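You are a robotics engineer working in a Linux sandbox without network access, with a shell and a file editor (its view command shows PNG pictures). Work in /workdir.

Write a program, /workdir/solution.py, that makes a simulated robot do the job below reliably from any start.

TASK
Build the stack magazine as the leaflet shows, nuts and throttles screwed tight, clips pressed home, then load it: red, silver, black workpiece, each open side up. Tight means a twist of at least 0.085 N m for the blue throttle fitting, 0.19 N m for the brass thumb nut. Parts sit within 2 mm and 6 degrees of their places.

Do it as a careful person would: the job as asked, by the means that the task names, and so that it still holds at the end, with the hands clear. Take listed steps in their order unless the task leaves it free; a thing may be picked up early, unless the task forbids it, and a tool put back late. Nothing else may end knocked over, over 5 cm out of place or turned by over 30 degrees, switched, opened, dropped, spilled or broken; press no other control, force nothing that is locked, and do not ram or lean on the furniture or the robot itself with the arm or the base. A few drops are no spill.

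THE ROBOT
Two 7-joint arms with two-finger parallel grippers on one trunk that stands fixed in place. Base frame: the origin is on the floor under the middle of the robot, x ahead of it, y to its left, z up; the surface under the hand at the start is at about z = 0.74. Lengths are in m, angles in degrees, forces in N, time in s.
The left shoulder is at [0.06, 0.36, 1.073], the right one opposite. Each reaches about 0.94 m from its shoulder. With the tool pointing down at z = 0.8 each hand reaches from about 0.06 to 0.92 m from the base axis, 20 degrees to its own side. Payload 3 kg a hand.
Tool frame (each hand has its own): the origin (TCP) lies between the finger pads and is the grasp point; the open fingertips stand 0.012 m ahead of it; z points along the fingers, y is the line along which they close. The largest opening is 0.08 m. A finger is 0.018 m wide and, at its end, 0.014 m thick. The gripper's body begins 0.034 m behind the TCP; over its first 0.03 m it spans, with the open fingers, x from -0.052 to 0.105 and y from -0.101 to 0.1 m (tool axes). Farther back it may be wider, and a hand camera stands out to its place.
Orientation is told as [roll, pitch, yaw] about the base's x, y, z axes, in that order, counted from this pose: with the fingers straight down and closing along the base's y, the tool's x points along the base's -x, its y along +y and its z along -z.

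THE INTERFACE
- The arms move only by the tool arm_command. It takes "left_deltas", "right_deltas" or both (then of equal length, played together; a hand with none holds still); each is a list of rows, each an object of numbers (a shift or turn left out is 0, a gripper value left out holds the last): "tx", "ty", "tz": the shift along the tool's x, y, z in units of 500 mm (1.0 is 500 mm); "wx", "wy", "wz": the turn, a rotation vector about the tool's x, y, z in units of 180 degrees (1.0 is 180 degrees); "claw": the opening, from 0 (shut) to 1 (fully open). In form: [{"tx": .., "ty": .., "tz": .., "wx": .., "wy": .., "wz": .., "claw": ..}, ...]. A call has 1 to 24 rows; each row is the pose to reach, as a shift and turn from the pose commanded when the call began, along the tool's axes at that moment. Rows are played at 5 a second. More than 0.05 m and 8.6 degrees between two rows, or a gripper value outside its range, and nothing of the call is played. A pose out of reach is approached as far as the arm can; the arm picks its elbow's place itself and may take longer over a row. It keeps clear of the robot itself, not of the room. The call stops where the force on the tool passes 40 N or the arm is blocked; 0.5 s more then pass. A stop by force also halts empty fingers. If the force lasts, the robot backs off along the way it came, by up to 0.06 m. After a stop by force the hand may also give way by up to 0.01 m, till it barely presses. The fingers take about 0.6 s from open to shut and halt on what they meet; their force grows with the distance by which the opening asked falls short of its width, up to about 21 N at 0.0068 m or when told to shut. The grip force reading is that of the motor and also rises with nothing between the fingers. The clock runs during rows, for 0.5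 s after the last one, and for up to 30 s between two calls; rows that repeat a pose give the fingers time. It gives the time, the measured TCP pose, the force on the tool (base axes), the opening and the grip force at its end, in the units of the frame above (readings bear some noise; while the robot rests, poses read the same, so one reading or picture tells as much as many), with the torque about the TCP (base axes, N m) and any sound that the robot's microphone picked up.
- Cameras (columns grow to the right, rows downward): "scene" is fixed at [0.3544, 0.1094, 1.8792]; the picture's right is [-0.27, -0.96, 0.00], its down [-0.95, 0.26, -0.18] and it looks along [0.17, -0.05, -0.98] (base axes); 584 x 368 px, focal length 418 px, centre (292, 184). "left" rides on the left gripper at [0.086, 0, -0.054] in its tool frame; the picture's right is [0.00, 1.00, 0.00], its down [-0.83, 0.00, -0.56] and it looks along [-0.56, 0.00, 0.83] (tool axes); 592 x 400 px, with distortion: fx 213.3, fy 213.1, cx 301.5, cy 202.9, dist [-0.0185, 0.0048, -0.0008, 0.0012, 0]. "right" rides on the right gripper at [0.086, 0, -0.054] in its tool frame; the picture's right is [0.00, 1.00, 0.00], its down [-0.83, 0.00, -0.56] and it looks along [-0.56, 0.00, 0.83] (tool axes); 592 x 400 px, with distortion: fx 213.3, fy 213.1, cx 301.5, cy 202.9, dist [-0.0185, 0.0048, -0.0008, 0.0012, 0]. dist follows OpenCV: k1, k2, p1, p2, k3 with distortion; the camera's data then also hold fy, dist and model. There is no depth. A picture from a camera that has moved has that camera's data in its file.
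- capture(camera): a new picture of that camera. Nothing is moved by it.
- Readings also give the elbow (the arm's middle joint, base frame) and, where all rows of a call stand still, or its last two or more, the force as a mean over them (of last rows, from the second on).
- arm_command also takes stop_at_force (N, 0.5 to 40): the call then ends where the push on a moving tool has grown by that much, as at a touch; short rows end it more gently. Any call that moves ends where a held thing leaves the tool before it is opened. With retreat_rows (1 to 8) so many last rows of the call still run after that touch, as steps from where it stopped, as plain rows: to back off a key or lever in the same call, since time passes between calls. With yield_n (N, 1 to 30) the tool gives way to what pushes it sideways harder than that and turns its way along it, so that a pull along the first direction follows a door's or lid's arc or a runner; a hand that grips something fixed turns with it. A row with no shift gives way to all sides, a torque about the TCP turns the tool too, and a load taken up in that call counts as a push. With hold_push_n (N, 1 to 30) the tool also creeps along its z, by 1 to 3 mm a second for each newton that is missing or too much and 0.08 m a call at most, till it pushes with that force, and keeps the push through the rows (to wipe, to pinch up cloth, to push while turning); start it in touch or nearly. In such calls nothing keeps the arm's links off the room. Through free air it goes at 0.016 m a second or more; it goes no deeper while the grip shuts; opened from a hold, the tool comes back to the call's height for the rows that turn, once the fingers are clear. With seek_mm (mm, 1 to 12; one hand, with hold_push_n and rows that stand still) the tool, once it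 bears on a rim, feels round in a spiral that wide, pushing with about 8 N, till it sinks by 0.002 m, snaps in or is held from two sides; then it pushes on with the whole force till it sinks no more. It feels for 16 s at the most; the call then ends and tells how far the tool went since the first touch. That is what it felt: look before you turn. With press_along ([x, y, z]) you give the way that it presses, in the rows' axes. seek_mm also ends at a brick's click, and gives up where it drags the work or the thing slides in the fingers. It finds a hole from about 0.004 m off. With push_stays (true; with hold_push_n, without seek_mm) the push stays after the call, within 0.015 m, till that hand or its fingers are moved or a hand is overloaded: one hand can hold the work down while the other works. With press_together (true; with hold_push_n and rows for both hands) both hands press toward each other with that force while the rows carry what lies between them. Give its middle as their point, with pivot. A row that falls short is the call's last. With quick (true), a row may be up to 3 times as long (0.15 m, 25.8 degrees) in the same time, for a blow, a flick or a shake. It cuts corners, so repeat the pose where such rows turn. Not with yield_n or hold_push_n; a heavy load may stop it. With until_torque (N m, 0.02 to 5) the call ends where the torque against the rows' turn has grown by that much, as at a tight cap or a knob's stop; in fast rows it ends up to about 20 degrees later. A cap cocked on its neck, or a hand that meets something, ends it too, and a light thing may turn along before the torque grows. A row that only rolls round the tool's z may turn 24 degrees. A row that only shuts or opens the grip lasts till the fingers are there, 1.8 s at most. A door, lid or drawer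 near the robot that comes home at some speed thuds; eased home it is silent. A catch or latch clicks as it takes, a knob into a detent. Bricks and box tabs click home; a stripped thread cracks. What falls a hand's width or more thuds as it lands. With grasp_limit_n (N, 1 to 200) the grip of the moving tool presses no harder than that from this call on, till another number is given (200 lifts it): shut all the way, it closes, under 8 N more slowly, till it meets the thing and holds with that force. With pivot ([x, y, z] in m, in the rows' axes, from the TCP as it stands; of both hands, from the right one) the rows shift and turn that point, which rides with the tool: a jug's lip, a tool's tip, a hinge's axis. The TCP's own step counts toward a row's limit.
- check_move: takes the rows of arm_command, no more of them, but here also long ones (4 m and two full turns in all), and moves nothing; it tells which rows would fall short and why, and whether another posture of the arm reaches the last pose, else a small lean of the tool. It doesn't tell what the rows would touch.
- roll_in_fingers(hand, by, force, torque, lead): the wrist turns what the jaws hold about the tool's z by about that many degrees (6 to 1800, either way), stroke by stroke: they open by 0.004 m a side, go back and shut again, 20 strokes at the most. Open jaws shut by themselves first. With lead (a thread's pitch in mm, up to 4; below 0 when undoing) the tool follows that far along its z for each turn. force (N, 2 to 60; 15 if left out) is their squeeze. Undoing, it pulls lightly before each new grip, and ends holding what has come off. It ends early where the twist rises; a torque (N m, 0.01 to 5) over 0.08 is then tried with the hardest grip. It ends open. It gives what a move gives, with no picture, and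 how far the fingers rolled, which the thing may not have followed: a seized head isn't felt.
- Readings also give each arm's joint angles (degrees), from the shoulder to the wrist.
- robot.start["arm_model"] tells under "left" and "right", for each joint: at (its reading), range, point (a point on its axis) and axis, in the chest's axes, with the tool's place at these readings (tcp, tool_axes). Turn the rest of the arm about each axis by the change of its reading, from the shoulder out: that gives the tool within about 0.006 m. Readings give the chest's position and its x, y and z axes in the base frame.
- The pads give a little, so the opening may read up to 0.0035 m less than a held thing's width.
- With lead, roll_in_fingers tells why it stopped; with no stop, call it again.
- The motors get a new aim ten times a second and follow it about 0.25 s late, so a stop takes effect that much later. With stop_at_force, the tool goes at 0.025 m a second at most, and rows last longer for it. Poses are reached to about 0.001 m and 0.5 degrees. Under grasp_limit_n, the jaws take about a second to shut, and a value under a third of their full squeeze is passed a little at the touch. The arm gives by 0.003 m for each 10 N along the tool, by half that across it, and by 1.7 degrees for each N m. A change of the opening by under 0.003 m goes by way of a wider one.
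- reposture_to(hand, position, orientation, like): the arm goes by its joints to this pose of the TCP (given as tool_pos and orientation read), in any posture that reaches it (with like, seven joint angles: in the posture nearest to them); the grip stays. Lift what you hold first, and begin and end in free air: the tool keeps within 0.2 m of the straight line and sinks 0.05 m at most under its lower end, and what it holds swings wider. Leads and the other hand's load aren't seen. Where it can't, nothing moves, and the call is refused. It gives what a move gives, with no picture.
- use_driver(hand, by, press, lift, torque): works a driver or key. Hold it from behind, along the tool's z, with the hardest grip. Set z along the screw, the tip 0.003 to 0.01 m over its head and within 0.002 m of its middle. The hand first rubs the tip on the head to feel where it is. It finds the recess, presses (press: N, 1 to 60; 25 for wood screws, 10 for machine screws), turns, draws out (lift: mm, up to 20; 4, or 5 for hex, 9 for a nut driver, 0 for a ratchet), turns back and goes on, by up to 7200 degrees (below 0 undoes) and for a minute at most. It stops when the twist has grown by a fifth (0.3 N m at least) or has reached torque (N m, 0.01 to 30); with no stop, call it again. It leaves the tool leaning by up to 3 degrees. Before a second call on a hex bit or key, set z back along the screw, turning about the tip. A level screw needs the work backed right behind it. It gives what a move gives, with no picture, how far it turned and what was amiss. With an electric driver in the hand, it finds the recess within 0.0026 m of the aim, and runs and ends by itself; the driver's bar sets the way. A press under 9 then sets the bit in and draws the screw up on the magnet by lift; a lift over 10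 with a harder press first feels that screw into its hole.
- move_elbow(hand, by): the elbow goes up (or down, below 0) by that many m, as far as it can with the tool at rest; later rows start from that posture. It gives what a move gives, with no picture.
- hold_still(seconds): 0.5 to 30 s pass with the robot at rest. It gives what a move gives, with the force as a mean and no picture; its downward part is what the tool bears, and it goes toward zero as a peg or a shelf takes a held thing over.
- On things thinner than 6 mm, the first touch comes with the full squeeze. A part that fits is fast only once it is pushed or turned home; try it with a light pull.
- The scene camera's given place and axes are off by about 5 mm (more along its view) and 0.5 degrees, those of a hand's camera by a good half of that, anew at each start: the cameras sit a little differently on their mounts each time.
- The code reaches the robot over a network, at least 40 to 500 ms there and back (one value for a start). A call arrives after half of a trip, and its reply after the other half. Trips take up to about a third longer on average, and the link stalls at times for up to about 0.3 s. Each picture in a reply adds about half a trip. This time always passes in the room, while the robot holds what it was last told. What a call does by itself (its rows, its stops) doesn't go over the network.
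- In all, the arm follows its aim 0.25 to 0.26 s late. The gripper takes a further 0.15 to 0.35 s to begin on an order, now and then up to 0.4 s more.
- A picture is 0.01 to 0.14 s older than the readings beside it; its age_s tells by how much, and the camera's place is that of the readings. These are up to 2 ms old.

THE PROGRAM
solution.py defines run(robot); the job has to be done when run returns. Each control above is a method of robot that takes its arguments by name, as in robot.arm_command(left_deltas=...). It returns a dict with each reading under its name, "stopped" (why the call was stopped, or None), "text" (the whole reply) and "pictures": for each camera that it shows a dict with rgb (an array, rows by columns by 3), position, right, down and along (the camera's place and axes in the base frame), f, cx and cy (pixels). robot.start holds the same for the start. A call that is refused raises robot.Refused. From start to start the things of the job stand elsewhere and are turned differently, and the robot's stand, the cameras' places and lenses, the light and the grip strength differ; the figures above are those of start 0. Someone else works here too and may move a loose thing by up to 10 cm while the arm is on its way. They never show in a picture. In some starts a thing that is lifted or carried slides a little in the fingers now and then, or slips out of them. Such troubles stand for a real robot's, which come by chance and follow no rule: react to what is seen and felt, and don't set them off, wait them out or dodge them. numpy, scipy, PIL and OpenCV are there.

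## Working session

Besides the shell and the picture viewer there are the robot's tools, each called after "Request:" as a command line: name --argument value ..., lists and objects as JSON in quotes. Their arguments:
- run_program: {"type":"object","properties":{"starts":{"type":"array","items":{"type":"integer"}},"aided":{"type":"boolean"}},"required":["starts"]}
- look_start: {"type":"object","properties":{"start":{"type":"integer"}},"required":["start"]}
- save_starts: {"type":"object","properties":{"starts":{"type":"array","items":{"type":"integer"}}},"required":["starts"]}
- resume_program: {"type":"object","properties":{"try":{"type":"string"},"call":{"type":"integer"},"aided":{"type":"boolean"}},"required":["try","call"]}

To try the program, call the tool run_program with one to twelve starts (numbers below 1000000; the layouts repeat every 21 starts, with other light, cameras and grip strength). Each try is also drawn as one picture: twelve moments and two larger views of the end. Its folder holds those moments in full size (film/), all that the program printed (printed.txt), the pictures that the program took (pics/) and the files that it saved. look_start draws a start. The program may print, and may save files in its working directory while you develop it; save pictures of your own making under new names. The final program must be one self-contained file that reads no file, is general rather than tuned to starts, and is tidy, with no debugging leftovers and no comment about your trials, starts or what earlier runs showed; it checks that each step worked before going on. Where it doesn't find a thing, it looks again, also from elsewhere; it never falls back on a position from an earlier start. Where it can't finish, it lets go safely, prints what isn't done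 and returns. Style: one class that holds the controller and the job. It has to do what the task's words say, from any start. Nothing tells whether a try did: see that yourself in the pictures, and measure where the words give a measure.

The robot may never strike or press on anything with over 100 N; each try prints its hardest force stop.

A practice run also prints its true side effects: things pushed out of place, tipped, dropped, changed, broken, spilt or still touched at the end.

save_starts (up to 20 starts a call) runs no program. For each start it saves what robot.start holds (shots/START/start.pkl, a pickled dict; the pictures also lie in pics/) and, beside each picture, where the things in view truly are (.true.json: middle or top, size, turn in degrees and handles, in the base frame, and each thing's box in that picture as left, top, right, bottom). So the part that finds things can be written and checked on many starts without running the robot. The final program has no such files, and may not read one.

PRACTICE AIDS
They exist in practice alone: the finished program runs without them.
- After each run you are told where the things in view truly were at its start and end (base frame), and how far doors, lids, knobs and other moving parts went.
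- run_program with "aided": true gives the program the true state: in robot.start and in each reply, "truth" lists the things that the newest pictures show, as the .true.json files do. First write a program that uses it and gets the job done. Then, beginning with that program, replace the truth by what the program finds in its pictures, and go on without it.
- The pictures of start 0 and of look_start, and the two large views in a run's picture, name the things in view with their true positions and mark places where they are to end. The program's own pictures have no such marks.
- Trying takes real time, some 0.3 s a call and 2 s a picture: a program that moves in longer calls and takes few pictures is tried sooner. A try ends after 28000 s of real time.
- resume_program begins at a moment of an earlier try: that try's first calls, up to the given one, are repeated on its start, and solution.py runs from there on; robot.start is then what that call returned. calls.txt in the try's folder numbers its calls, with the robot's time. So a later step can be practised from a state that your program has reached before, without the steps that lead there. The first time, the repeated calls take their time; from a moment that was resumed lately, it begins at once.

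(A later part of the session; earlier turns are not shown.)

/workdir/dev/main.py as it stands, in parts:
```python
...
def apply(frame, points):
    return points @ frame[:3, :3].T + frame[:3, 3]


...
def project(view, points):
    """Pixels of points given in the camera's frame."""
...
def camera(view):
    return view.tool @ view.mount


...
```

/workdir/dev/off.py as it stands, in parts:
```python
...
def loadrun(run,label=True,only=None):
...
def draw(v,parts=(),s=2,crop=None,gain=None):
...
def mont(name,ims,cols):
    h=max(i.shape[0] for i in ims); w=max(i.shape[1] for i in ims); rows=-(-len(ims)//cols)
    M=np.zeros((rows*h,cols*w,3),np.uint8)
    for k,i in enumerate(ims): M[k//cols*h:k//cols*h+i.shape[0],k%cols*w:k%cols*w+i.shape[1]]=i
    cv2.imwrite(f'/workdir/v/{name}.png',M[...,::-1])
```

```bash
cd /workdir/dev; cat src/c_plan.py
```

```text
# ---------------------------------------------------------------- room to move

CELL = 0.002
CORNER = np.array([0.0, -1.0])
SPOTS = grid(np.arange(700) * CELL + CORNER[0], np.arange(1000) * CELL + CORNER[1])
MARGINS = (0.002, 0.006, 0.014)
CARD_SLOPE, CARD_HEIGHT = np.tan(np.radians(60)), 0.26


def disc(radius):
    return cv2.getStructuringElement(cv2.MORPH_ELLIPSE, (2 * int(round(radius)) + 1,) * 2)


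def cells(points):
    index = np.rint((points[..., :2] - CORNER) / CELL).astype(int)
    return np.clip(index[..., 1], 0, SPOTS.shape[0] - 1), np.clip(index[..., 0], 0, SPOTS.shape[1] - 1)


def with_parts(heights, parts):
    """A copy of a map of heights over the table with these parts added."""
    heights = heights.copy()
    for part in parts:
        low, high = (cells(corner) for corner in bounds(part.shape, part.frame))
        patch = slice(low[0], high[0] + 1), slice(low[1], high[1] + 1)
        heights[patch] = np.maximum(heights[patch], top_view(part.shape, part.frame, SPOTS[patch])[1] - TABLE)
    return heights


def map_furniture(views, parts, plate):
    """Heights of all that is on the table but is no part, and where the table is bare or holds only parts."""
    spots, green = SPOTS[::2, ::2], COLOURS.index("table")
    bare = cv2.morphologyEx(np.uint8(colour_map(views, at_height(spots, TABLE))[..., green] > 0.2), cv2.MORPH_OPEN, disc(1))
    _, index, stats, _ = cv2.connectedComponentsWithStats(bare)
    main = np.uint8(index == 1 + stats[1:, cv2.CC_STAT_AREA].argmax())
    top = cv2.fillConvexPoly(np.zeros_like(main), cv2.convexHull(cv2.findNonZero(main)), 1)
    near_parts = cv2.dilate(np.uint8(with_parts(np.zeros(SPOTS.shape[:2]), parts)[::2, ::2] > 0), disc(7))
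    taken = (cv2.erode(top, disc(3)) > 0) & (bare == 0) & (near_parts == 0)
    heights, rising = np.zeros(taken.shape, np.float32), taken.copy()
    for level in np.arange(0.012, CARD_HEIGHT, 0.012):
        heights[rising] = level
        if rising.any():
            column = at_height(spots[rising], TABLE + level)
            column = np.resize(column, (len(column) // 1000 + 1, 1000, 3))
            rising[rising] = colour_map(views, column)[..., green].ravel()[:np.sum(rising)] < 0.1
    _, index, stats, middles = cv2.connectedComponentsWithStats(np.uint8(taken))
    large = [i for i in range(1, len(stats)) if stats[i, cv2.CC_STAT_AREA] * (2 * CELL) ** 2 > 0.03]
    if large:
        card = index == min(large, key=lambda i: abs(middles[i, 1] * 2 * CELL + CORNER[1] - plate.frame[1, 3]))
        foot = np.array([spots[row, card[row].argmax()] for row in np.flatnonzero(card.any(1))])
        foot = foot[foot[:, 0] <= np.percentile(foot[:, 0], 60)]
        slant, start = np.polyfit(foot[:, 1], foot[:, 0], 1)
        behind = spots[..., 0] - slant * spots[..., 1] - start + 0.007
        card = cv2.fillConvexPoly(np.zeros_like(main), cv2.convexHull(cv2.findNonZero(np.uint8(card))), 1) > 0
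        heights[card] = np.clip(behind * CARD_SLOPE, 0.004, CARD_HEIGHT)[card]
    free = cv2.erode(top, disc(3)) & np.uint8(heights == 0)
    return [cv2.resize(m, SPOTS.shape[1::-1], interpolation=cv2.INTER_NEAREST) for m in (heights, free)]


def padded(heights):
    """The heights in the base frame, grown all round by each of the margins."""
    heights = np.float32(heights)
    return [TABLE + np.maximum(cv2.dilate(np.where(heights > 0, heights + np.float32(m), 0), disc(m / CELL)), 0.001)
            for m in MARGINS]


def skin(shape, step):
    """Points on the faces of the boxes round a shape's solids."""
    points = []
    for s in shape:
        ticks = [np.linspace(a, b, int((b - a) / step) + 2) for a, b in zip(s.low, s.high)]
        block = np.stack(np.meshgrid(*ticks), -1).reshape(-1, 3)
        points.append(block[np.any((block == s.low) | (block == s.high), 1)])
    return np.concatenate(points)


BODY = np.r_[skin([box(-18, 18, -101, 101, -34, -34), box(-52, -28, -17, 17, -44, -44), box(70, 89, -13, 13, -43, -43)], 0.009),
             skin([box(-24, 24, -102, 102, -100, -50), box(-52, 106, -17, 17, -100, -62), box(-50, 50, -85, 85, -150, -100),
                   box(-55, 55, -55, 55, -270, -150)], 0.024)]


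def finger_points(gap):
    return skin([box(-half, half, side * (gap * 500 + inner), side * (gap * 500 + outer), z0, z1) for side in (-1, 1)
                 for inner, outer, half, z0, z1 in ((0, 14, 9, -12, 12), (2, 21, 10, -34, -12))], 0.007)


@cache
def hand_points(gap):
    return np.r_[finger_points(gap), BODY]


def headroom(points, heights):
    """How high the lowest of these points is over a map of heights."""
    return (points[..., 2] - heights[cells(points)]).min(-1)


def laid_on(shape, frame, heights):
    """The frame, lowered and tilted until the shape rests on these heights over the table."""
    points = apply(frame, skin(shape, 0.004))
    middle = points.mean(0)
    levers = np.c_[np.ones(len(points)), (points - middle)[:, :2]]
    lack = TABLE + heights[cells(points)] - points[:, 2]
    rise, along_x, along_y = linprog([1, 0, 0], -levers, -lack, bounds=[(None, None), (-0.5, 0.5), (-0.5, 0.5)]).x
    if lack.max() - rise < 0.002:
        return raised(frame, lack.max())
    return twist(np.r_[middle + UP * rise, along_y, -along_x, 0]) @ shift(*-middle) @ frame


def side_of(hand):
    return 1 if hand == "left" else -1


def other_hand(hand):
    return HANDS[hand == "left"]


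def nearer_hand(point):
    return HANDS[int(point[1] < 0)]


def shoulder(hand):
    return np.array([0.06, 0.36 * side_of(hand), 1.073])


def stretch(hand, tool):
    """The distance from the shoulder to the wrist; the arm is straight at 0.719 m."""
    offset = tool[:3, 3] - 0.207 * tool[:3, 2] - shoulder(hand)
    along = offset @ tool[:3, 2]
    return np.hypot(along, norm(offset - along * tool[:3, 2]) - 0.088)


def lean_of(tool):
    """The rotation vector that takes straight down to where the fingers point."""
    axis = np.cross(-UP, tool[:3, 2])
    return axis / (norm(axis) + 1e-12) * np.arctan2(norm(axis), -tool[2, 2])


def middle_yaw(hand, point):
    """The yaw at which the last joint is in the middle of its range when the tool is at this point."""
    offset = point - shoulder(hand)
    return np.degrees(np.arctan2(offset[1], offset[0])) - 45 * side_of(hand)


def wrist_turn(hand, tool):
    """How far the last joint is from the middle of its range, which is 164 degrees either way."""
    return wrap(heading(inv(twist(np.r_[0, 0, 0, lean_of(tool)])) @ tool @ DOWN) - middle_yaw(hand, tool[:3, 3]))


def tool_at(point, lean, yaw):
    return twist(np.r_[point, lean]) @ turn("z", yaw) @ DOWN


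def raised(frame, height):
    return shift(z=height) @ frame


def pose_cost(hand, tool, points, maps):
    """What speaks against this pose of the hand: inf if it is out of reach or would touch something."""
    reach = stretch(hand, tool)
    if not 0.3 < reach < 0.714 or tool[1, 3] * side_of(hand) < -0.25:
        return np.inf
    wrist, placed = abs(wrist_turn(hand, tool)), apply(tool, points)
    spots = cells(placed)
    tight = [np.any(placed[:, 2] < heights[spots]) for heights in maps]
    if tight[0] or wrist > 154:
        return np.inf
    return (3 * tight[1] + tight[2] + (max(reach - 0.66, 0) / 0.03) ** 2 + (max(reach - 0.704, 0) / 0.004) ** 2
            + (max(wrist - 90, 0) / 45) ** 3 + wrist / 400 + (np.degrees(norm(lean_of(tool))) / 15) ** 1.5)


def detours(ends):
    """The corners of several ways between two states of the hand: straight, bowed to a side, or drawn back."""
    along = (ends[1] - ends[0])[:2]
    across = np.array([-along[1], along[0]]) / (norm(along) + 1e-9)
    for bow, back in [(bow, 0) for bow in (0, 0.05, -0.05, 0.1, -0.1)] + [(0, back) for back in (0.06, 0.12, 0.2)]:
        corners = ends[0] + np.outer((0, 0, 1, 1) if back else (0, 0.3, 0.7, 1), ends[1] - ends[0])
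        lowest, highest = np.minimum(ends[:, :2].min(0), (0.6, -0.25)), np.maximum(ends[:, :2].max(0), (0.7, 0.25))
        highest[0] = max(highest[0] - back, lowest[0])
        corners[1:3, :2] = np.clip(corners[1:3, :2] + bow * across, lowest, highest)
        yield corners


def route(hand, start, goal, points, heights, stride):
    """Poses from start to goal, on the shortest and lowest way that lets these points (tool frame) pass over the heights."""
    ends = np.array([np.r_[end[:3, 3], lean_of(end), middle_yaw(hand, end[:3, 3]) + wrist_turn(hand, end)]
                     for end in (start, goal)])
    scale, ways = np.array([1, 1, 0, 0.2, 0.2, 0.2, 0.002]), []
    for corners in detours(ends):
        trail = np.concatenate([np.linspace(a, b, 2 + int(norm((b - a) * scale) / 0.01)) for a, b in zip(corners, corners[1:])])
        tools = [tool_at(s[:3], s[3:6], s[6]) for s in trail]
        floor = np.array([tool[2, 3] + 0.004 - headroom(apply(tool, points), heights) for tool in tools])
        floor[[0, -1]] = np.maximum(floor[[0, -1]], ends[:, 2])
        along = np.r_[0, np.cumsum(norm(np.diff(trail, axis=0) * scale, axis=1))]
        trail[:, 2] = np.max(floor - 0.03 / stride * np.maximum(np.abs(along - along[:, None]) - 0.015, 0), 1)
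        trail = np.array([ends[0], *trail, ends[1]])
        effort = norm(np.diff(trail[:, :3], axis=0) * [1, 1, 2], axis=1) @ (trail[1:, 2] - TABLE)
        ways.append((effort + 5 * max(max(stretch(hand, tool) for tool in tools) - 0.71, 0), trail))
    trail = min(ways, key=lambda way: way[0])[1]
    pace = np.array([stride, stride, 0.8 * stride, 0.1, 0.1, 0.1, 7.0])
    clock = np.r_[0, np.cumsum(norm(np.diff(trail, axis=0) / pace, axis=1) + 1e-6)]
    ticks = np.unique(np.r_[0.5, clock[1], np.arange(1.5, clock[-1] - 1.2), clock[-2], clock[-1] - np.array([1.2, 0.5, 0.15])].round(2))
    states = np.stack([np.interp(ticks[ticks > 0], clock, column) for column in trail.T], 1)
    return [tool_at(s[:3], s[3:6], s[6]) for s in states] + [goal]


# ---------------------------------------------------------------- the parts and the leaflet

def kind(period, count, grips, entry=0.0, clips=False, thread=0.0, torque=0.0, turn_at=0.0, relay=8):
    """Symmetry in degrees (0: round), how many there are, the grips, and how the part goes into its place.

    A grip is (x, height of the fingertips, yaw of the jaws, width, cost) in the part's frame, in mm and degrees.
    The part goes `entry` mm deep into its place, the last `thread` mm of that by being screwed, with the TCP
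    `turn_at` mm over its seat.
    `relay` is the cost of setting it down on the way, which is high for parts that topple easily.
    """
    return Record(period=period, count=count, grips=grips, entry=entry * MM, clips=clips, thread=thread * MM,
                  torque=torque, turn_at=turn_at * MM, relay=relay)


def new_part(name, frame, carrier=None):
    return Record(name=name, shape=SHAPES[name], frame=frame, carrier=carrier, lost=False, confirmed=False, misses=[])


def both_ways(x, tip, yaw, width, cost):
    return [(x, tip, yaw, width, cost), (x, tip, yaw + 180, width, cost)]


LOOSE_GRIP = 10
KINDS = {
    "plate": kind(360, 1, []),
    "holder": kind(360, 1, []),
    "bridge": kind(180, 1, [(0, 9.5, yaw, 58, 0) for yaw in range(0, 180, 15)], 20),
    "rail": kind(180, 2, [(x, tip, 0, 16, x ** 2 / 300 + cost) for x in (0, 25, -25, 45, -45, 66, -66)
                          for tip, cost in ((11, 0), (18, LOOSE_GRIP))], 47),
    "cylinder": kind(360, 1, both_ways(3, 3, 0, 18, 0) + [spec for x, tip in product((-44, 44), (6, 15.5))
                                                           for spec in both_ways(x, tip, 0, 22, LOOSE_GRIP + tip / 2)], 10, clips=True),
    "pusher": kind(360, 1, both_ways(-17, 7, 0, 41, 0) + both_ways(11.2, 14.5, 90, 73.7, 7)
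                   + both_ways(30, 7, 0, 41, LOOSE_GRIP) + both_ways(0, 15.5, 0, 41, 2 * LOOSE_GRIP), 27),
    "tube": kind(0, 1, [(0, 45, 0, 49.6, 0)], 11.5),
    "red workpiece": kind(0, 1, [(0, 14, 0, 39.6, 0)], 11),
    "stop": kind(180, 1, [(0, 8, 90, 18, 1), (0, 8, 0, 55.5, 0)], 27),
    "silver workpiece": kind(0, 1, [(0, 14, 0, 39.6, 0)], 11),
    "black workpiece": kind(0, 1, [(0, 14, 0, 39.6, 0)], 11),
    "nut": kind(0, 2, [(0, 14.5, 0, 24.2, 0)], 11.5, thread=5.9, torque=0.22, turn_at=26.7),
    "throttle": kind(0, 2, [(0, 16, 0, 16, 0)], 6.3, thread=2.3, torque=0.115, turn_at=23.5, relay=30),
    "sensor": kind(360, 1, both_ways(0, 8, 0, 25.2, 0) + both_ways(-1.6, 8, 90, 18.7, LOOSE_GRIP), 6.5, clips=True),
    "pin": kind(0, 1, [(0, 19.5, 0, 13.6, 0)], 17.2, relay=40),
    "reed": kind(180, 2, [(0, 9, 0, 23.2, 0), (0, 12, 90, 11.2, LOOSE_GRIP)], 12.3, clips=True),
}
REVERSIBLE = ("rail", "tube")
LEAD = 0.8
PITCHES = (0, 10, -10, 20, -20, 30, -30, 40, 50)
QUARTER_TURNS = ((0, -34), (0, -26), (0, -15), (180, 56), (180, 65))


def upright(frame):
    return frame[2, 2] > 0.71


def slack_of(frame):
    return STANDING if frame[2, 2] > 0.9999 else PROPPED


def turned_about(shape, frame):
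    """The frame after half a turn about the upright through the shape's middle."""
    middle = shift(*apply(frame, np.mean(bounds(shape), 0)))
    return middle @ turn("z", 180) @ inv(middle) @ frame


@cache
def lookalikes(name):
    """Rolls of a part about its x after which only its marks tell the difference."""
    centre = shift(z=SHAPES[name][0].high[2] / 2)
    return [centre @ turn("x", roll) @ inv(centre) for roll in (90, 180, 270) if name in MARKS]


@cache
def spins(name):
    """The turns about its own axis that leave a part as it is."""
    return [turn("z", yaw) for yaw in range(0, 360, KINDS[name].period or 15)]


@cache
def rests(name):
    """The ways in which a part can stand or lie at the origin, upright first."""
    turns = [turn("y", 90), turn("x", 90), turn("y", -90), turn("x", -90)][:{0: 1, 180: 2, 360: 4}[KINDS[name].period]]
    turns += [turn("x", 180)] * (name not in REVERSIBLE)
    return [np.eye(4)] + [resting(SHAPES[name], rotation) for rotation in turns if KINDS[name].grips]


def rest_of(name, frame):
    """Which of its rests is the nearest to how a part lies at this frame."""
    return int(np.argmax([max(rest[2, :3] @ (frame @ spin)[2, :3] for spin in spins(name)) for rest in rests(name)]))


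def resting(shape, rotation):
    low, high = bounds(shape, rotation)
    return shift(*-(low + high)[:2] / 2, -low[2]) @ rotation


def size(name, rest):
    """A part's length, width and height in mm."""
    low, high = bounds(SHAPES[name], rest)
    return (high - low) / MM


def grip(rest, spec, pitch):
    """A way to hold a part that rests so, with the fingers leaning by this pitch."""
    x, tip, yaw, width, cost = spec
    gap, leaning = round(min(width + 11, 80)) * MM, turn("y", pitch) @ DOWN
    lowest = apply(leaning, hand_points(gap)[:-len(BODY)])[:, 2].min()
    tool = shift(x * MM, 0, tip * MM - lowest) @ turn("z", yaw) @ leaning
    return Record(pose=inv(rest) @ tool, width=width * MM, gap=gap, cost=cost)


def toppled_specs(name, rest):
    """Where the jaws can take a part that lies in this rest: across it either way, and off its middle if it is long."""
    length, width, height = size(name, rest)
    tip = max(min(height / 2 - 5, 40), height - 25, 1.5)
    places = {spec[0] + rest[0, 3] / MM for spec in KINDS[name].grips} if length > 90 else {0}
    specs = [spec for x in places for spec in both_ways(x, tip, 0, width, LOOSE_GRIP + x ** 2 / 300)]
    return [spec for spec in specs + both_ways(0, tip, 90, length, LOOSE_GRIP + 3) if spec[3] < 72]


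@cache
def grips(name, index):
    """The grips on a part that is in its rest of this index."""
    rest = rests(name)[index]
    return [grip(rest, spec, pitch) for spec, pitch in product(toppled_specs(name, rest) if index else KINDS[name].grips, PITCHES)]


@cache
def quarter_turn(name, index):
    """How a toppled part is let go after a quarter turn toward upright, and the grips that can give it that turn."""
    for axis in (2, 0, 1):
        rising = rests(name)[index][:3, axis]
        rest = resting(SHAPES[name], turn("z", 180 - np.degrees(np.arctan2(rising[1], rising[0]))) @ rests(name)[index])
        length, width, height = size(name, rest)
        if abs(rising[2]) < 0.5 and width < 70:
            break
    on_end = not KINDS[name].period and abs(rest[2, 2]) > 0.5
    x = 0 if length > 90 else -4 if on_end else max(1.5, length / 4 - 6) - length / 2
    turning = [grip(rest, (x, max(height / 2 - 10, 1.5), yaw, width, 0), pitch) for yaw, pitch in QUARTER_TURNS]
    turning = [way for way in turning if spares_body(SHAPES[name], way)]
    turned = resting(SHAPES[name], pose(rotation=np.rint((turn("y", 90) @ rest)[:3, :3])))
    lowest = max((apply(turned @ way.pose, hand_points(way.gap))[:, 2].min() for way in turning[:1]), default=1)
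    return raised(turned, max(0.0025 - lowest, 0)), turning


def spares_body(shape, way):
    """Whether a part that is held in this way keeps clear of the hand's body."""
    low, high = bounds(shape)
    points = apply(way.pose, BODY)
    return not np.any(np.all((points > low - 0.002) & (points < high + 0.002), 1))


def holds(name, frame, ways, maps):
    """Those of the ways (hand, grip) that work on a part at this frame, each at its best turn, the cheapest first."""
    found, turns = [], spins(name)
    for hand, grip in ways:
        tools = [frame @ spin @ grip.pose for spin in turns]
        costs = [pose_cost(hand, tool, hand_points(grip.gap), maps) for tool in tools]
        best = np.argmin(costs)
        if costs[best] < np.inf:
            found.append(Record(cost=costs[best] + grip.cost, hand=hand, grip=grip, spin=turns[best]))
    return sorted(found, key=lambda hold: hold.cost)


def picks_at(name, frame, maps):
    """The ways to take up a part that lies at this frame."""
    return holds(name, frame, product(HANDS, grips(name, rest_of(name, frame))), maps)


def strokes(part):
    """Ways for shut fingertips to draw a long part along: hooked behind a side, or lengthwise, pushing on its top.

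    Each tells the fingertips' trail, the push (N) that they keep up on it, the frames that the part passes, and a cost.
    """
    flat = shift(*part.frame[:2, 3], TABLE) @ turn("z", np.degrees(np.arctan2(part.frame[1, 0], part.frame[0, 0])))
    low, high = bounds(part.shape, inv(flat) @ part.frame)
    half, middle = min(-low[0], high[0]), (low[1] + high[1]) / 2

    def stroke(point, motions, push):
        return Record(trail=np.array([apply(flat @ motion, np.array(point)) for motion in motions]), push=push,
                      frames=[flat @ motion @ inv(flat) @ part.frame for motion in motions[7::4]], cost=0)

    for x, sign in product((-0.75 * half, 0, 0.75 * half), (-1, 1)):
        lever = np.copysign(np.hypot(x, half), x) if x else 10.0
        swings = np.degrees(-sign * np.linspace(-0.009, min(0.05, 0.6 * abs(lever)), 16) / lever)
        yield stroke((x, middle + sign * (high[1] - middle + 0.006), high[2] - 0.008),
                     [shift(x - lever) @ turn("z", swing) @ shift(lever - x) for swing in swings], 0)
        if x * sign >= 0:
            yield stroke((x, middle, high[2] + 0.003), [shift(sign * way) for way in np.linspace(0, 0.075, 16)], 3.5)


def shoves(part):
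    """Ways for shut fingertips to move a small part straight ahead, from behind or by its top, told like strokes."""
    points, ways = apply(part.frame, skin(part.shape, 0.004)), np.linspace(0, 0.06, 16)
    middle, foot, top = points.mean(0), points[:, 2].min(), points[:, 2].max()
    for yaw in range(0, 360, 30):
        flat = shift(*middle[:2]) @ turn("z", yaw)
        behind, ahead = apply(inv(flat), points)[:, 0].min() - 0.012, flat[:3, 0]
        starts = [((behind, aside, foot + 0.004), 0, 200 * abs(aside)) for aside in (0, -0.007, 0.007)]
        starts += [((behind, 0, top - 0.005), 0, 4), ((0, 0, top + 0.003), 3.5, 8), ((0.007, 0, top + 0.003), 3.5, 10)]
        for start, push, cost in starts:
            yield Record(trail=apply(flat, np.array(start)) + np.outer(ways, ahead), push=push, cost=cost,
                         frames=[shift(*ahead * (way - 0.008)) @ part.frame for way in ways[7::4]])


@cache
def fingertip_poses():
    """Poses of the hand with shut fingers whose lowest edge is at the origin."""
    tools = [turn("z", yaw) @ turn("y", pitch) @ DOWN for yaw, pitch in product(range(0, 360, 15), PITCHES)]
    fingers = [apply(tool, finger_points(0)) for tool in tools]
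    return [shift(*-tips[tips[:, 2] < tips[:, 2].min() + 1e-4].mean(0)) @ tool for tool, tips in zip(tools, fingers)]


def fingertip_way(*stations):
    """The hand and the one of those poses that suit all stations best; a station is a point and the maps that hold there."""
    ways = []
    for hand, tips in product(HANDS, fingertip_poses()):
        cost = 0
        for point, maps in stations:
            cost += cost < np.inf and pose_cost(hand, shift(*point) @ tips, hand_points(0), maps) / len(stations)
        ways.append(Record(hand=hand, pose=tips, cost=cost))
    return cheapest(way for way in ways if way.cost < np.inf)


def best_of_each_hand(found):
    return [hold for hand in HANDS for hold in [h for h in found if h.hand == hand][:3]]


def cheapest(plans):
    return min(filter(None, plans), key=lambda plan: plan.cost, default=None)


def new_plan(cost, part, hold, spot=None, stroke=None):
    """What to do with a part next: hold it for its place, set it down at a spot, or draw it by a stroke."""
    return Record(cost=cost, part=part, hold=hold, spot=spot, stroke=stroke)


def direct_plan(part, picks, places):
    """The cheapest way to take a part up in a grip that will also do at its place."""
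    return cheapest(new_plan(pick.cost + place.cost, part, pick)
                    for pick, place in product(picks, places) if pick.hand == place.hand and pick.grip is place.grip)


def step(name, x, y, z, base=None, fall=0.0):
    """A step of the leaflet: which part goes where on the plate (mm), on which other part, and how far it falls."""
    return Record(name=name, seat=shift(x * MM, y * MM, z * MM), base=base, fall=fall * MM)


def assembly(steps):
    return SHAPES["plate"] + [s for done in steps for s in moved(SHAPES[done.name], done.seat)]


LEAFLET = [
    step("rail", 80, -29.5, 14), step("rail", 80, 29.5, 14),
    step("stop", 165, 0, 14), step("pusher", 10, 0, 14),
    step("cylinder", -110, 0, 20.4),
    step("throttle", -154, 0, 36.1, "cylinder"), step("throttle", -66, 0, 36.1, "cylinder"),
    step("pin", -28, 0, 17.6, "cylinder"),
    step("sensor", 165, 0, 38.3, "stop"), step("reed", -130, 0, 28.1, "cylinder"), step("reed", -90, 0, 28.1, "cylinder"),
    step("bridge", 80, 0, 41),
    step("nut", 42, -29.5, 49), step("nut", 118, 29.5, 49),
    step("tube", 80, 0, 49.8, "bridge"),
    step("red workpiece", 80, 0, 14, "tube", 95), step("silver workpiece", 80, 0, 39, "tube", 70),
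    step("black workpiece", 80, 0, 64, "tube", 45),
]
STUD = (0.042, -0.0295, 0)
WORK_AREA = ((0.24, 1.02), (-0.6, 0.64))
TABLE_MIDDLE = shift(0.63, 0.02, TABLE)
STANDING = (8, 8, 0, 0, 0, 12)
PROPPED = (8, 8, 6, 12, 12, 12)
SLIDES = [np.eye(4), shift(z=0.004), shift(z=0.009), shift(0.005), shift(-0.005)]
NUDGES = [np.eye(4), shift(0.007), shift(-0.007), shift(y=0.007), shift(y=-0.007), turn("z", 3), turn("z", -3)]
LEVELS = (0, 0.014, 0.028, 0.044)
LIKELY, SURE = 1.1, 1.6
CRAMPED, AWKWARD = 8, 45
ATTEMPTS = 6
```

```bash
cd /workdir/dev; cat src/z_dev.py; cat off.py; cat sv.py; cat hist.py; cat j.sh lg.sh; ls ../runs | tail -20
```

```text
# ======== development harness (not part of the final program)
import pickle, zlib, base64, time as _time, traceback, sys as _sys
np.set_printoptions(suppress=True, linewidth=200, precision=1)
DEV = Record(n=0, views=[], truth={}, last={}, log=open('log.txt', 'w'), job=open('job.txt', 'w'), t=0, cap=2400, A=None, rates=[])
def say(*a):
    print(f'[{DEV.n}]', *a, file=DEV.log, flush=True)
def job(*a):
    say('##', *a); print(f'[{DEV.n}]', *a, file=DEV.job, flush=True)
def mm(T): return untwist(T) * [1e3, 1e3, 1e3, 57.296, 57.296, 57.296]
class Proxy:
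    def __init__(s, r): s._r = r; s.start = r.start; s.Refused = r.Refused
    def __getattr__(s, name):
        def f(**k):
            DEV.n += 1
            if DEV.t > DEV.cap: raise SystemError('time cap')
            try: r = getattr(s._r, name)(**k)
            except s.Refused as e:
                job('!REFUSED', name, str(e)[:200]); raise
            DEV.t = r.get('time', DEV.t)
            for t in r.get('truth', []) or []: DEV.truth.setdefault(t['name'], []).append((DEV.n, t['centre'], t.get('yaw'), t.get('tilt')))
            if name not in ('capture',):
                h = k.get('hand') or ('left' if 'left_deltas' in k else 'right')
                opts = {a: b for a, b in k.items() if 'deltas' not in a and a not in ('press_along', 'hand')}
                rows = k.get(h + '_deltas', [])
                if rows and 'claw' in rows[0]: opts['gap'] = round(rows[0]['claw'] * 80, 1)
                known = ('time', 'chest', 'stops so far') + tuple(x + y for x in HANDS for y in ('_', ' joints allow'))
                extra = [l for l in r['text'].split('\n') if l.strip() and not l.startswith(known)]
                if h + '_tool_pos' in r:
                    say(f"{r['time']:.0f}s", name[:4], h[0], len(rows), opts or '', 'at', np.array(r[h + '_tool_pos']) * 1e3, np.array(r[h + '_orientation']), 'F', r[h + '_ft_force'], 'M', r[h+'_moment'], 'gap', round(r[h + '_finger_gap'] * 1e3, 1), r[h + '_finger_force'], *extra, '| q', [round(x) for x in r[h + '_joint angles']] if len(rows) > 5 or extra else '')
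                else: say(name, r['text'])
                st = r.get('stopped') or ''
                if name == 'roll_in_fingers': job('  roll', r.get('fingers rolled'), r.get('strokes'), np.array(r[h + '_tool_pos']) * 1e3, st[:70], r.get('heard', ''))
                elif 'seek_mm' in k: job('  seek', [v for a, v in r.items() if 'went' in a], st.split(': ', 1)[-1][:60], r.get('heard', ''))
                elif name == 'reposture_to': job('  !reposture', h)
                elif st and 'as much as was asked' not in st: job('  !stop', st[:120], r.get('heard', ''))
                elif any('out of reach' in l for l in extra): job('  !reach', [l[-110:] for l in extra if 'out of reach' in l])
                elif r.get('heard'): job('  heard', r['heard'])
            return r
        return f
def wrap_method(name, before=None, after=None):
    old = getattr(Assembler, name)
    def new(self, *a, **k):
        if before: before(self, *a)
        try: r = old(self, *a, **k)
        except RuntimeError as e:
            if not getattr(e, 'told', 0): e.told = 1; job('!!', name, e)
            raise
        if after: after(self, r, *a)
        return r
    setattr(Assembler, name, new)
def _looked(self, v, hand):
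    v.n = DEV.n
    DEV.views.append(dict(n=DEV.n, hand=hand, tool=v.tool, gap=v.gap, intr=(v.fx, v.fy, v.cx, v.cy, v.dist), parts=[(p.name, p.frame.copy()) for p in self.parts], done=len(self.done), png=cv2.imencode('.png', np.uint8(np.clip(v.image + .5, 0, 255)))[1]))
def where(F): return f'{F[:3, 3] * 1e3} {heading(F):.0f}' + (f' tilt {np.degrees(np.arccos(min(F[2, 2], 1))):.0f}' if F[2, 2] < .9995 else '')
_rate = rate
def rate(part, guess, views, slack, others, pivot=None):
    t = _rate(part, guess, views, slack, others, pivot); t.guess = guess; t.by = _sys._getframe(1).f_code.co_name
    DEV.rates.append(t); return t
def rated(tag, name, by=None):
    T = [t for t in DEV.rates if t.name == name and (by is None or t.by in by)]
    if T:
        t = max(T, key=lambda t: t.merit); d = mm(inv(T[0].guess) @ t.frame)
        job(f'  {tag} {name} s{t.support:.2f} c{t.colour:.2f}', (f'#{[q is t for q in T].index(True)}' if t is not T[0] else ''), 'd', d)
def clear(*a): DEV.rates = []
def _planned(self, p, step):
    if p.stroke: return job(f'  !plan draw {p.part.name} {where(p.part.frame)} {p.hold.hand[0]} lean {np.degrees(norm(lean_of(p.hold.pose))):.0f} push {p.stroke.push} cost {p.cost:.0f} -> {where(p.stroke.frames[-1])}')
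    g = p.hold.grip
    job(f'  plan {p.part.name} {where(p.part.frame)} {p.hold.hand[0]} lean {np.degrees(norm(lean_of(p.part.frame @ p.hold.spin @ g.pose))):.0f} x {g.pose[0, 3] * 1e3:.0f} cost {p.cost:.0f}', '' if p.spot is None else '-> ' + where(p.spot))
def _surveyed(self, r):
    job('survey', 'lost:', [p.name for p in self.parts if p.lost], 'plate', where(self.plate.frame))
def _enlisted(self, p, name, views):
    t = max([t for t in DEV.rates if t.frame is p.frame] or DEV.rates[:1], key=lambda t: t.merit)
    (job if t.merit + t.score < SURE else say)(f'  enlist {name} {where(p.frame)} m{t.score:.2f} s{t.support:.2f} c{t.colour:.2f}')
def _mount(self, step):
    job(f'== {len(self.done)} {step.name} t={DEV.t:.0f}'); checkpoint(self)
def _located(self, r, part):
    T = sorted([t for t in DEV.rates if t.name == part.name], key=lambda t: -t.merit - t.score)[:3]
    job('  !located' if not part.lost else '  !NOT located', part.name, where(part.frame), [f'{where(t.frame)} m{t.score:.2f} s{t.support:.2f} c{t.colour:.2f}' for t in T])
def _neigh(self, r, part, view):
    if not r: job('  !neighbours gone', [p.name for p in self.parts if p.lost])
def _picked(self, r, part, hold):
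    job('  picked' if r else '  !not picked', f'gap {self.gap(hold.hand) * 1e3:.1f}')
def _lined(self, goal, step): DEV.goal = goal
def _release(self):
    if getattr(DEV, 'goal', None) is not None: job('  release off', (self.tool(self.load.hand) - DEV.goal)[:3, 3] * 1e3)
    DEV.goal = None
wrap_method('look', None, _looked)
wrap_method('survey', None, _surveyed)
wrap_method('enlist', clear, _enlisted)
wrap_method('next_move', None, _planned)
wrap_method('locate', clear, _located)
wrap_method('recognise', clear, lambda s, r, p, v: rated('see' if r else '!unseen', p.name))
wrap_method('check_neighbours', None, _neigh)
wrap_method('measure_held', clear, lambda s, r, v: rated('held', s.load.name))
wrap_method('track_plate', clear, lambda s, r, v: rated('plate' if r else '!plate', 'plate'))
wrap_method('real_seat', clear, lambda s, r, st, *a: rated('base', st.name))
wrap_method('pick', None, _picked)
wrap_method('line_up', None, _lined)
wrap_method('release', _release)
_inspect = Assembler.inspect
def inspect(self, part, *a):
    try: return _inspect(self, part, *a)
    finally: rated('inspect', part.name, ('inspect', '<listcomp>'))
Assembler.inspect = inspect
_fit = fit
def fit(part, *a):
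    s = _fit(part, *a)
    if _sys._getframe(1).f_code.co_name == '<genexpr>' and len(part.shape) == 2: DEV.rims.append(round(s, 2))
    return s
def _rims0(*a): DEV.rims = []
wrap_method('inspect_load', _rims0, lambda s, r, p, *a: job('  rims', [max(DEV.rims[i:i + 4]) for i in (0, 4, 8)], [v[-1][1:] for k, v in DEV.truth.items() if k == p.name]))
wrap_method('draw', None, lambda s, r, p, *a: job('  drawn', where(p.frame)))
for _n in ('mount',): wrap_method(_n, _mount)
for _n in ('call', 'travel', 'insert', 'screw', 'fetch', 'let_go', 'secure_clips'): wrap_method(_n)
def checkpoint(self):
    state = {k: v for k, v in self.__dict__.items() if k not in ('robot', 'readings')}
    open(f'ck_{DEV.n}.pkz', 'wb').write(zlib.compress(pickle.dumps(state)))
def devrun(robot, body):
    A = DEV.A = Assembler(Proxy(robot))
    if STATE:
        A.__dict__.update(pickle.loads(zlib.decompress(base64.b85decode(STATE)))); DEV.n = CALL0
        for p in A.parts: p.__dict__.setdefault('confirmed', False)
        Assembler.survey = lambda self: None
    t0 = _time.time()
    try: body(A)
    except Exception: job('!!!CRASH', traceback.format_exc()); print(traceback.format_exc()[-120:])
    finally:
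        pickle.dump(dict(views=DEV.views, truth=DEV.truth, mounts=A.mounts, tones=A.tones), open('dev.pkl', 'wb'))
        job('end', len(A.done), 'sim', A.readings['time'], 'real', round(_time.time() - t0))
"""offline helpers for runs made with the dev harness"""
import sys,pickle,zlib,time,os
os.chdir('/workdir/dev')
for f in('a_geom','b_see','c_plan','d_job'): exec(open(f'src/{f}.py').read())
np.set_printoptions(suppress=True,linewidth=200,precision=2)
def mm(T): return untwist(T)*[1e3,1e3,1e3,57.296,57.296,57.296]
def loadrun(run,label=True,only=None):
    D=pickle.load(open(f'../runs/{run}/dev.pkl','rb')); V=[]
    for d in D['views']:
        if only is not None and d['n'] not in only: continue
        im=np.float32(cv2.imdecode(d['png'],1)); fx,fy,cx,cy,dist=d['intr']
        v=Record(n=d['n'],hand=d['hand'],tool=d['tool'],mount=D['mounts'][d['hand']],gap=d['gap'],image=im,level=float(np.median(im)),fx=fx,fy=fy,cx=cx,cy=cy,dist=dist,parts=d['parts'])
        if label: label_colours(v,D['tones'][v.hand])
        V.append(v)
    return D,V
def state(path): return pickle.loads(zlib.decompress(open('../runs/'+path,'rb').read()))
def draw(v,parts=(),s=2,crop=None,gain=None):
    g=gain or 235/np.percentile(v.image,99.5)
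    im=cv2.resize(np.uint8(np.clip(v.image*g,0,255)),None,fx=s,fy=s,interpolation=cv2.INTER_CUBIC)
    for name,F in parts:
        sh=SHAPES[name] if isinstance(name,str) else name
        seen=inv(camera(v))@F; eye=inv(seen)[:3,3]
        if norm(eye)>.6: continue
        P,_,_=outline(sh,eye,max(.001,.012*norm(eye))); P=P[~hidden(sh,eye,P)]; L=apply(seen,P); L=L[L[:,2]>.02]
        for x,y in (project(v,L)+.5)*s-.5:
            if 0<=x<im.shape[1]-1 and 0<=y<im.shape[0]-1: im[int(round(y)),int(round(x))]=(255,0,255)
    if crop: im=im[crop[1]*s:crop[3]*s,crop[0]*s:crop[2]*s]
    cv2.putText(im,str(getattr(v,'n','')),(3,14),0,.5,(255,255,0),1)
    return im
def mont(name,ims,cols):
    h=max(i.shape[0] for i in ims); w=max(i.shape[1] for i in ims); rows=-(-len(ims)//cols)
    M=np.zeros((rows*h,cols*w,3),np.uint8)
    for k,i in enumerate(ims): M[k//cols*h:k//cols*h+i.shape[0],k%cols*w:k%cols*w+i.shape[1]]=i
    cv2.imwrite(f'/workdir/v/{name}.png',M[...,::-1])
"""sv.py RUN:n[:x0,y0,x1,y1[:scale]] ... : views with the believed parts drawn in -> v/m.png"""
from off import *
ims=[]
for a in sys.argv[1:]:
    f=a.split(':'); n=int(f[1]); D=pickle.load(open(f'../runs/{f[0]}/dev.pkl','rb'))
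    d=min(D['views'],key=lambda d:abs(d['n']-n)); _,V=loadrun(f[0],only=[d['n']]); v=V[0]
    P=[(assembly([s for s in LEAFLET[:d['done']] if not s.fall]) if nm=='plate' else nm,F) for nm,F in v.parts]
    crop=tuple(map(int,f[2].split(','))) if len(f)>2 and f[2] else None
    ims.append(draw(v,[] if len(f)>4 else P,int(f[3]) if len(f)>3 else 1,crop))
mont('m',ims,min(len(ims),2 if ims[0].shape[1]>450 else 3 if ims[0].shape[1]>320 else 4))
"""hist.py RUN [name]: changes in the true places"""
import sys,pickle,numpy as np
D=pickle.load(open(f'/workdir/runs/{sys.argv[1]}/dev.pkl','rb')); out=[]
for k,h in D['truth'].items():
    if len(sys.argv)>2 and sys.argv[2] not in k: continue
    seen=[]
    for n,c,y,t in h:
        s=(tuple(c),t)
        if not any(np.abs(np.array(c)-c0).max()<float(sys.argv[3] if len(sys.argv)>3 else .004) and abs((t or 0)-(t0 or 0))<5 for c0,t0 in seen): out.append((n,k,c,y,t)); seen.append(s)
for o in sorted(out,key=lambda o:o[0]):
    if o[0]>1 or len(sys.argv)>2: print(*o)
#!/bin/bash
# j.sh RUN PATTERN [from to width]: compact job log
awk -v a=${3:-0} -v b=${4:-99999} '/^\[/{n=substr($1,2)+0} n>=a && n<=b' /workdir/runs/$1/job.txt | grep -E "$2" | sed -E 's/ +/ /g; s/\[ /[/g; s/the twist at the wrist rose to the torque asked for/TIGHT/; s/it turns too hard, or the strokes slip, at about/SLIP/; s/it sank and bears again.*comm/sank/; s/; the commanded pose.*//; s/stopped in row/row/; s/0\.00/.00/g; s/ $//' | cut -c1-${5:-150}
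#!/bin/bash
# lg.sh run from to : compact log between call numbers
awk -v a=$2 -v b=$3 '{n=substr($1,2)+0} n>=a && n<=b' /workdir/runs/$1/log.txt | sed -E 's/arm_ //; s/stop_at_force/saf/; s/stopped in row ([0-9]+) \([a-z]+ hand\): the force on the tool changed.*/STOP@\1/; s/; the commanded pose.*//; s/ +/ /g; s/\[ /[/g; s/[{}\x27]//g; s/, /,/g; s/the [a-z]+ tool went since the first touch:/went/' | cut -c1-${4:-260}
028_start96
028_start98
029_start93
030_start93
031_start93
032_start93
033_start93
034_start100
035_start105
035_start106
035_start107
035_start108
035_start109
035_start110
035_start111
035_start112
035_start113
035_start114
035_start115
035_start116
```

```bash
cd /workdir/dev; ./j.sh 035_start109 '.' 380 480 170; python hist.py 035_start109 red; python hist.py 035_start112 red; ./j.sh 035_start112 '.' 400 480 170 | head -30
```

```text
[381] release off [-0.1 0.7 -0.5]
[385] plate plate s0.68 c0.88 d [0.1 -0. 0. 0. -0. 0. ]
[385] inspect tube s0.64 c0.63 d [0.3 -0.7 -0.9 -0.3 -0.8 0. ]
[385] == 15 red workpiece t=1271
[385] plan red workpiece [607.1 -239. 740. ] 0 r lean 0 x 0 cost 8
[387] see red workpiece s0.66 c1.00 #1 d [0.4 0.1 0. -0. 0. -0. ]
[393] !not picked gap 51.6
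[393] plan red workpiece [607.6 -238.9 740. ] -0 r lean 0 x 0 cost 8
[395] !unseen red workpiece s0.14 c0.44 #1 d [30.5 52.5 0. 0. -0. -0. ]
[395] !not picked gap 80.0
[401] !located red workpiece [651.2 -155.2 765.9] -96 tilt 177 ['[651.2 -155.2 765.9] -96 tilt 177 m0.84 s0.82 c1.00', '[651. -155.6 740. ] -0 m0.99 s0.64 c1.00', '[645.1
[401] plan red workpiece [651.2 -155.2 765.9] -96 tilt 177 r lean 31 x 4 cost 26 -> [547.5 160. 759.5] 180 tilt 90
[403] see red workpiece s0.78 c1.00 #1 d [-0.2 0.7 0.3 0.5 1.1 -0. ]
[408] picked gap 39.3
[411] held red workpiece s0.83 c1.00 d [-1.5 -0. 0.5 -0.1 -0.8 -0. ]
[416] plan red workpiece [548. 161.1 759.5] 180 tilt 90 l lean 34 x -5 cost 21 -> [540. 180. 740.] 180
[421] see red workpiece s0.44 c1.00 d [1.3 1. 24.6 -179.7 0.1 0.2]
[421] !not picked gap 80.1
[421] plan red workpiece [572.6 160.1 760.8] 0 tilt 90 r lean 34 x -5 cost 21 -> [580. 160. 740.] 180
[426] see red workpiece s0.57 c1.00 d [-0.8 -0.5 1.5 -0.4 2.1 -0. ]
[431] picked gap 39.3
[434] held red workpiece s0.60 c1.00 d [0.7 -0. -0.2 -0. -0. -0. ]
[439] plan red workpiece [580.1 160.4 740. ] -30 r lean 0 x 0 cost 8
[441] see red workpiece s0.64 c1.00 d [0.6 -1.5 0. -0. -0. -0. ]
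[446] picked gap 39.3
[448] held red workpiece s0.57 c1.00 d [0.6 -0.1 -0.1 -0.1 0.2 -0. ]
[448] plate plate s0.63 c0.82 d [-0. -0.1 0. 0. -0. -0. ]
[448] base tube s0.67 c0.52 d [-0.2 -0.4 -0. 0. -0. -0. ]
[452] held red workpiece s0.51 c1.00 d [0.7 0. -0.4 0. -0.4 0. ]
[452] plate plate s0.65 c0.81 d [-0.1 -0. 0. 0. -0. 0. ]
[452] base tube s0.78 c0.36 d [-0.1 -0.4 0. 0. -0. 0. ]
[456] release off [-0.5 0. 1.1]
[457] heard thud
[461] plate plate s0.73 c0.93 d [-0.2 0.5 -0. -0. -0. -0. ]
[461] rims [np.float64(0.4), np.float64(0.33), 0.0] [([0.765, -0.086, 0.766], -7.0, 0)]
[461] == 16 silver workpiece t=1421
[461] plan silver workpiece [769.3 -351.4 740. ] -0 r lean 0 x 0 cost 8
[463] see silver workpiece s0.55 c0.70 d [0.5 -0.5 -0. -0. 0. 0. ]
[468] picked gap 39.3
[470] held silver workpiece s0.35 c0.59 d [1. -0. -0.8 -0.2 0.3 0. ]
[470] plate plate s0.65 c0.83 d [0.3 -0.3 0. 0. -0. -0. ]
[470] base tube s0.66 c0.55 d [0.1 -0.3 -0. 0. -0. -0. ]
[474] held silver workpiece s0.35 c0.77 #4 d [5.4 0.1 -1.6 0.2 1.4 -0. ]
[474] plate plate s0.66 c0.83 d [0. -0.3 0. 0. -0. 0. ]
[474] base tube s0.75 c0.48 d [0.2 -0.4 0. 0. -0. 0. ]
[474] release off [-0.6 0.1 -0.6]
[479] plate plate s0.67 c0.91 d [-0.1 0.4 -0. 0. 0. -0.1]
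[479] rims [np.float64(0.69), np.float64(0.28), np.float64(0.15)] [([0.765, -0.087, 0.791], -24.0, 0)]
[479] == 17 black workpiece t=1452
[479] plan black workpiece [668.3 -371.3 740. ] -0 r lean 0 x 0 cost 8
1 red end stop [0.684, 0.041, 0.756] 17.0 0
1 red workpiece [0.608, -0.238, 0.752] 97.0 0
99 red end stop [0.684, 0.041, 0.779] 17.0 0
100 red end stop [0.768, -0.171, 0.818] -90.0 0
102 red end stop [0.768, -0.171, 0.805] -91.0 1
103 red end stop [0.768, -0.171, 0.8] -90.0 0
104 red end stop [0.768, -0.171, 0.77] -90.0 0
388 red workpiece [0.651, -0.155, 0.752] 98.0 0
408 red workpiece [0.651, -0.156, 0.777] 98.0 0
409 red workpiece [0.592, 0.127, 0.798] -108.0 82
410 red workpiece [0.561, 0.16, 0.783] -92.0 88
412 red workpiece [0.56, 0.16, 0.766] -91.0 88
413 red workpiece [0.56, 0.161, 0.76] -91.0 88
432 red workpiece [0.58, 0.162, 0.785] 20.0 7
433 red workpiece [0.581, 0.16, 0.777] 23.0 2
435 red workpiece [0.579, 0.16, 0.758] 23.0 2
436 red workpiece [0.58, 0.16, 0.753] 23.0 2
447 red workpiece [0.766, -0.086, 0.893] -7.0 0
449 red workpiece [0.766, -0.087, 0.882] -7.0 0
450 red workpiece [0.766, -0.086, 0.875] -7.0 0
451 red workpiece [0.767, -0.087, 0.862] -7.0 0
457 red workpiece [0.765, -0.086, 0.766] -7.0 0
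1 red end stop [0.302, 0.328, 0.756] -135.0 0
1 red workpiece [0.558, -0.24, 0.752] 90.0 0
74 red end stop [0.301, 0.329, 0.78] -135.0 0
75 red end stop [0.521, 0.24, 0.781] -150.0 0
77 red end stop [0.519, 0.24, 0.76] -150.0 2
78 red end stop [0.52, 0.24, 0.756] -150.0 2
89 red end stop [0.526, -0.128, 0.834] 107.0 0
90 red end stop [0.498, -0.19, 0.817] 90.0 0
92 red end stop [0.5, -0.19, 0.805] 90.0 0
93 red end stop [0.501, -0.19, 0.799] 90.0 0
94 red end stop [0.501, -0.191, 0.778] 90.0 0
95 red end stop [0.5, -0.19, 0.77] 90.0 0
408 red workpiece [0.658, -0.239, 0.752] 97.0 0
428 red workpiece [0.657, -0.24, 0.779] 97.0 0
429 red workpiece [0.499, -0.28, 0.786] 28.0 87
432 red workpiece [0.5, -0.28, 0.766] 29.0 89
433 red workpiece [0.5, -0.28, 0.76] 29.0 88
447 red workpiece [0.481, -0.259, 0.786] -155.0 6
448 red workpiece [0.48, -0.26, 0.777] -158.0 1
450 red workpiece [0.479, -0.26, 0.759] -158.0 1
451 red workpiece [0.479, -0.26, 0.753] -158.0 1
462 red workpiece [0.498, -0.105, 0.893] -144.0 0
464 red workpiece [0.498, -0.106, 0.881] -143.0 0
465 red workpiece [0.499, -0.106, 0.876] -143.0 0
466 red workpiece [0.498, -0.106, 0.861] -144.0 0
471 red workpiece [0.498, -0.107, 0.766] -144.0 0
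[401] release off [0.4 0.5 -0.5]
[405] plate plate s0.69 c0.89 d [0.1 -0.1 0. 0. 0. 0. ]
[405] inspect tube s0.69 c0.51 d [0.3 0.3 -1.2 -0.1 -0.8 -0. ]
[405] == 15 red workpiece t=1394
[405] plan red workpiece [557.4 -240.8 740. ] -0 r lean 0 x 0 cost 8
[407] see red workpiece s0.64 c1.00 #1 d [-0.2 0.5 0. -0. 0. 0. ]
[413] !not picked gap 50.7
[413] plan red workpiece [557.2 -240.3 740. ] -0 r lean 0 x 0 cost 8
[415] !unseen red workpiece s0.20 c0.38 #1 d [-45.1 45.3 0. 0. -0. 0. ]
[415] !not picked gap 79.7
[421] !located red workpiece [657.5 -239.5 766. ] -172 tilt 177 ['[657.5 -239.5 766. ] -172 tilt 177 m0.81 s0.82 c1.00', '[657.4 -239.5 740. ] 0 m0.96 s0.65 c1.00', '[642
[421] plan red workpiece [657.5 -239.5 766. ] -172 tilt 177 r lean 32 x 4 cost 22 -> [506.3 -290.8 759.5] -60 tilt 90
[423] see red workpiece s0.80 c1.00 #1 d [-0.6 -0.2 0.2 -0.6 2.2 49.1]
[428] picked gap 39.0
[431] held red workpiece s0.81 c1.00 d [-1.6 0. 0.8 -0.1 -0.8 -0.1]
[436] plan red workpiece [506.1 -290.5 759.5] -60 tilt 90 r lean 0 x -7 cost 44 -> [473.8 -249.2 759.5] -60 tilt 90
[438] see red workpiece s0.37 c1.00 d [1.8 -0.5 25.4 -180. -0. 3.4]
[438] !not picked gap 79.8
[438] plan red workpiece [492.9 -268.7 761.3] 120 tilt 92 r lean 36 x -5 cost 22 -> [480. -260. 740.] 180
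[441] see red workpiece s0.60 c1.00 d [-0.6 0.1 1.5 -0.2 1.4 0. ]
[446] picked gap 38.8
[449] held red workpiece s0.56 c1.00 d [0.1 -0.1 -0.8 -0. 0. -0.1]
[454] plan red workpiece [479.4 -259.7 740. ] 150 r lean 0 x 0 cost 9
[456] see red workpiece s0.66 c1.00 #1 d [0.8 0.6 0. 0. 0. -0. ]
[461] picked gap 38.8
[463] held red workpiece s0.55 c1.00 d [0.7 0.1 0.1 -0. -0. 0. ]
[463] plate plate s0.68 c0.81 d [0. 0.2 -0. -0. 0. -0. ]
[463] base tube s0.71 c0.51 d [-0.1 0.2 -0. 0. -0. -0. ]
[467] held red workpiece s0.49 c1.00 d [0.3 0. -0.2 -0. -0.1 0. ]
[467] plate plate s0.66 c0.78 d [0. -0.2 -0. -0. 0. -0. ]
```

```bash
cd /workdir/dev; export OMP_NUM_THREADS=1 OPENBLAS_NUM_THREADS=1; cat > w1.py <<'E'
from off import *
def crop_of(v,F,r=45):
    p=project(v,apply(inv(camera(v)),apply(F,np.array([0,0,.0125]))))
    x,y=int(np.clip(p[0],r,592-r)),int(np.clip(p[1],r,400-r)); return (x-r,y-r,x+r,y+r)
ims=[]
for a in sys.argv[1:]:
    run,n,name=a.split(':'); n=int(n)
    D,V=loadrun(run,only=[n]); v=V[0]
    F=[F for nm,F in v.parts if nm.startswith(name+' work')][0]
    ims.append(draw(v,[],4,crop_of(v,F)))
mont('m',ims,4)
E
python w1.py 035_start109:403:red 035_start109:387:red 035_start109:421:red 035_start109:426:red 035_start112:423:red 035_start112:438:red 035_start112:441:red 035_start109:463:silver
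```

```text
(no output)
```

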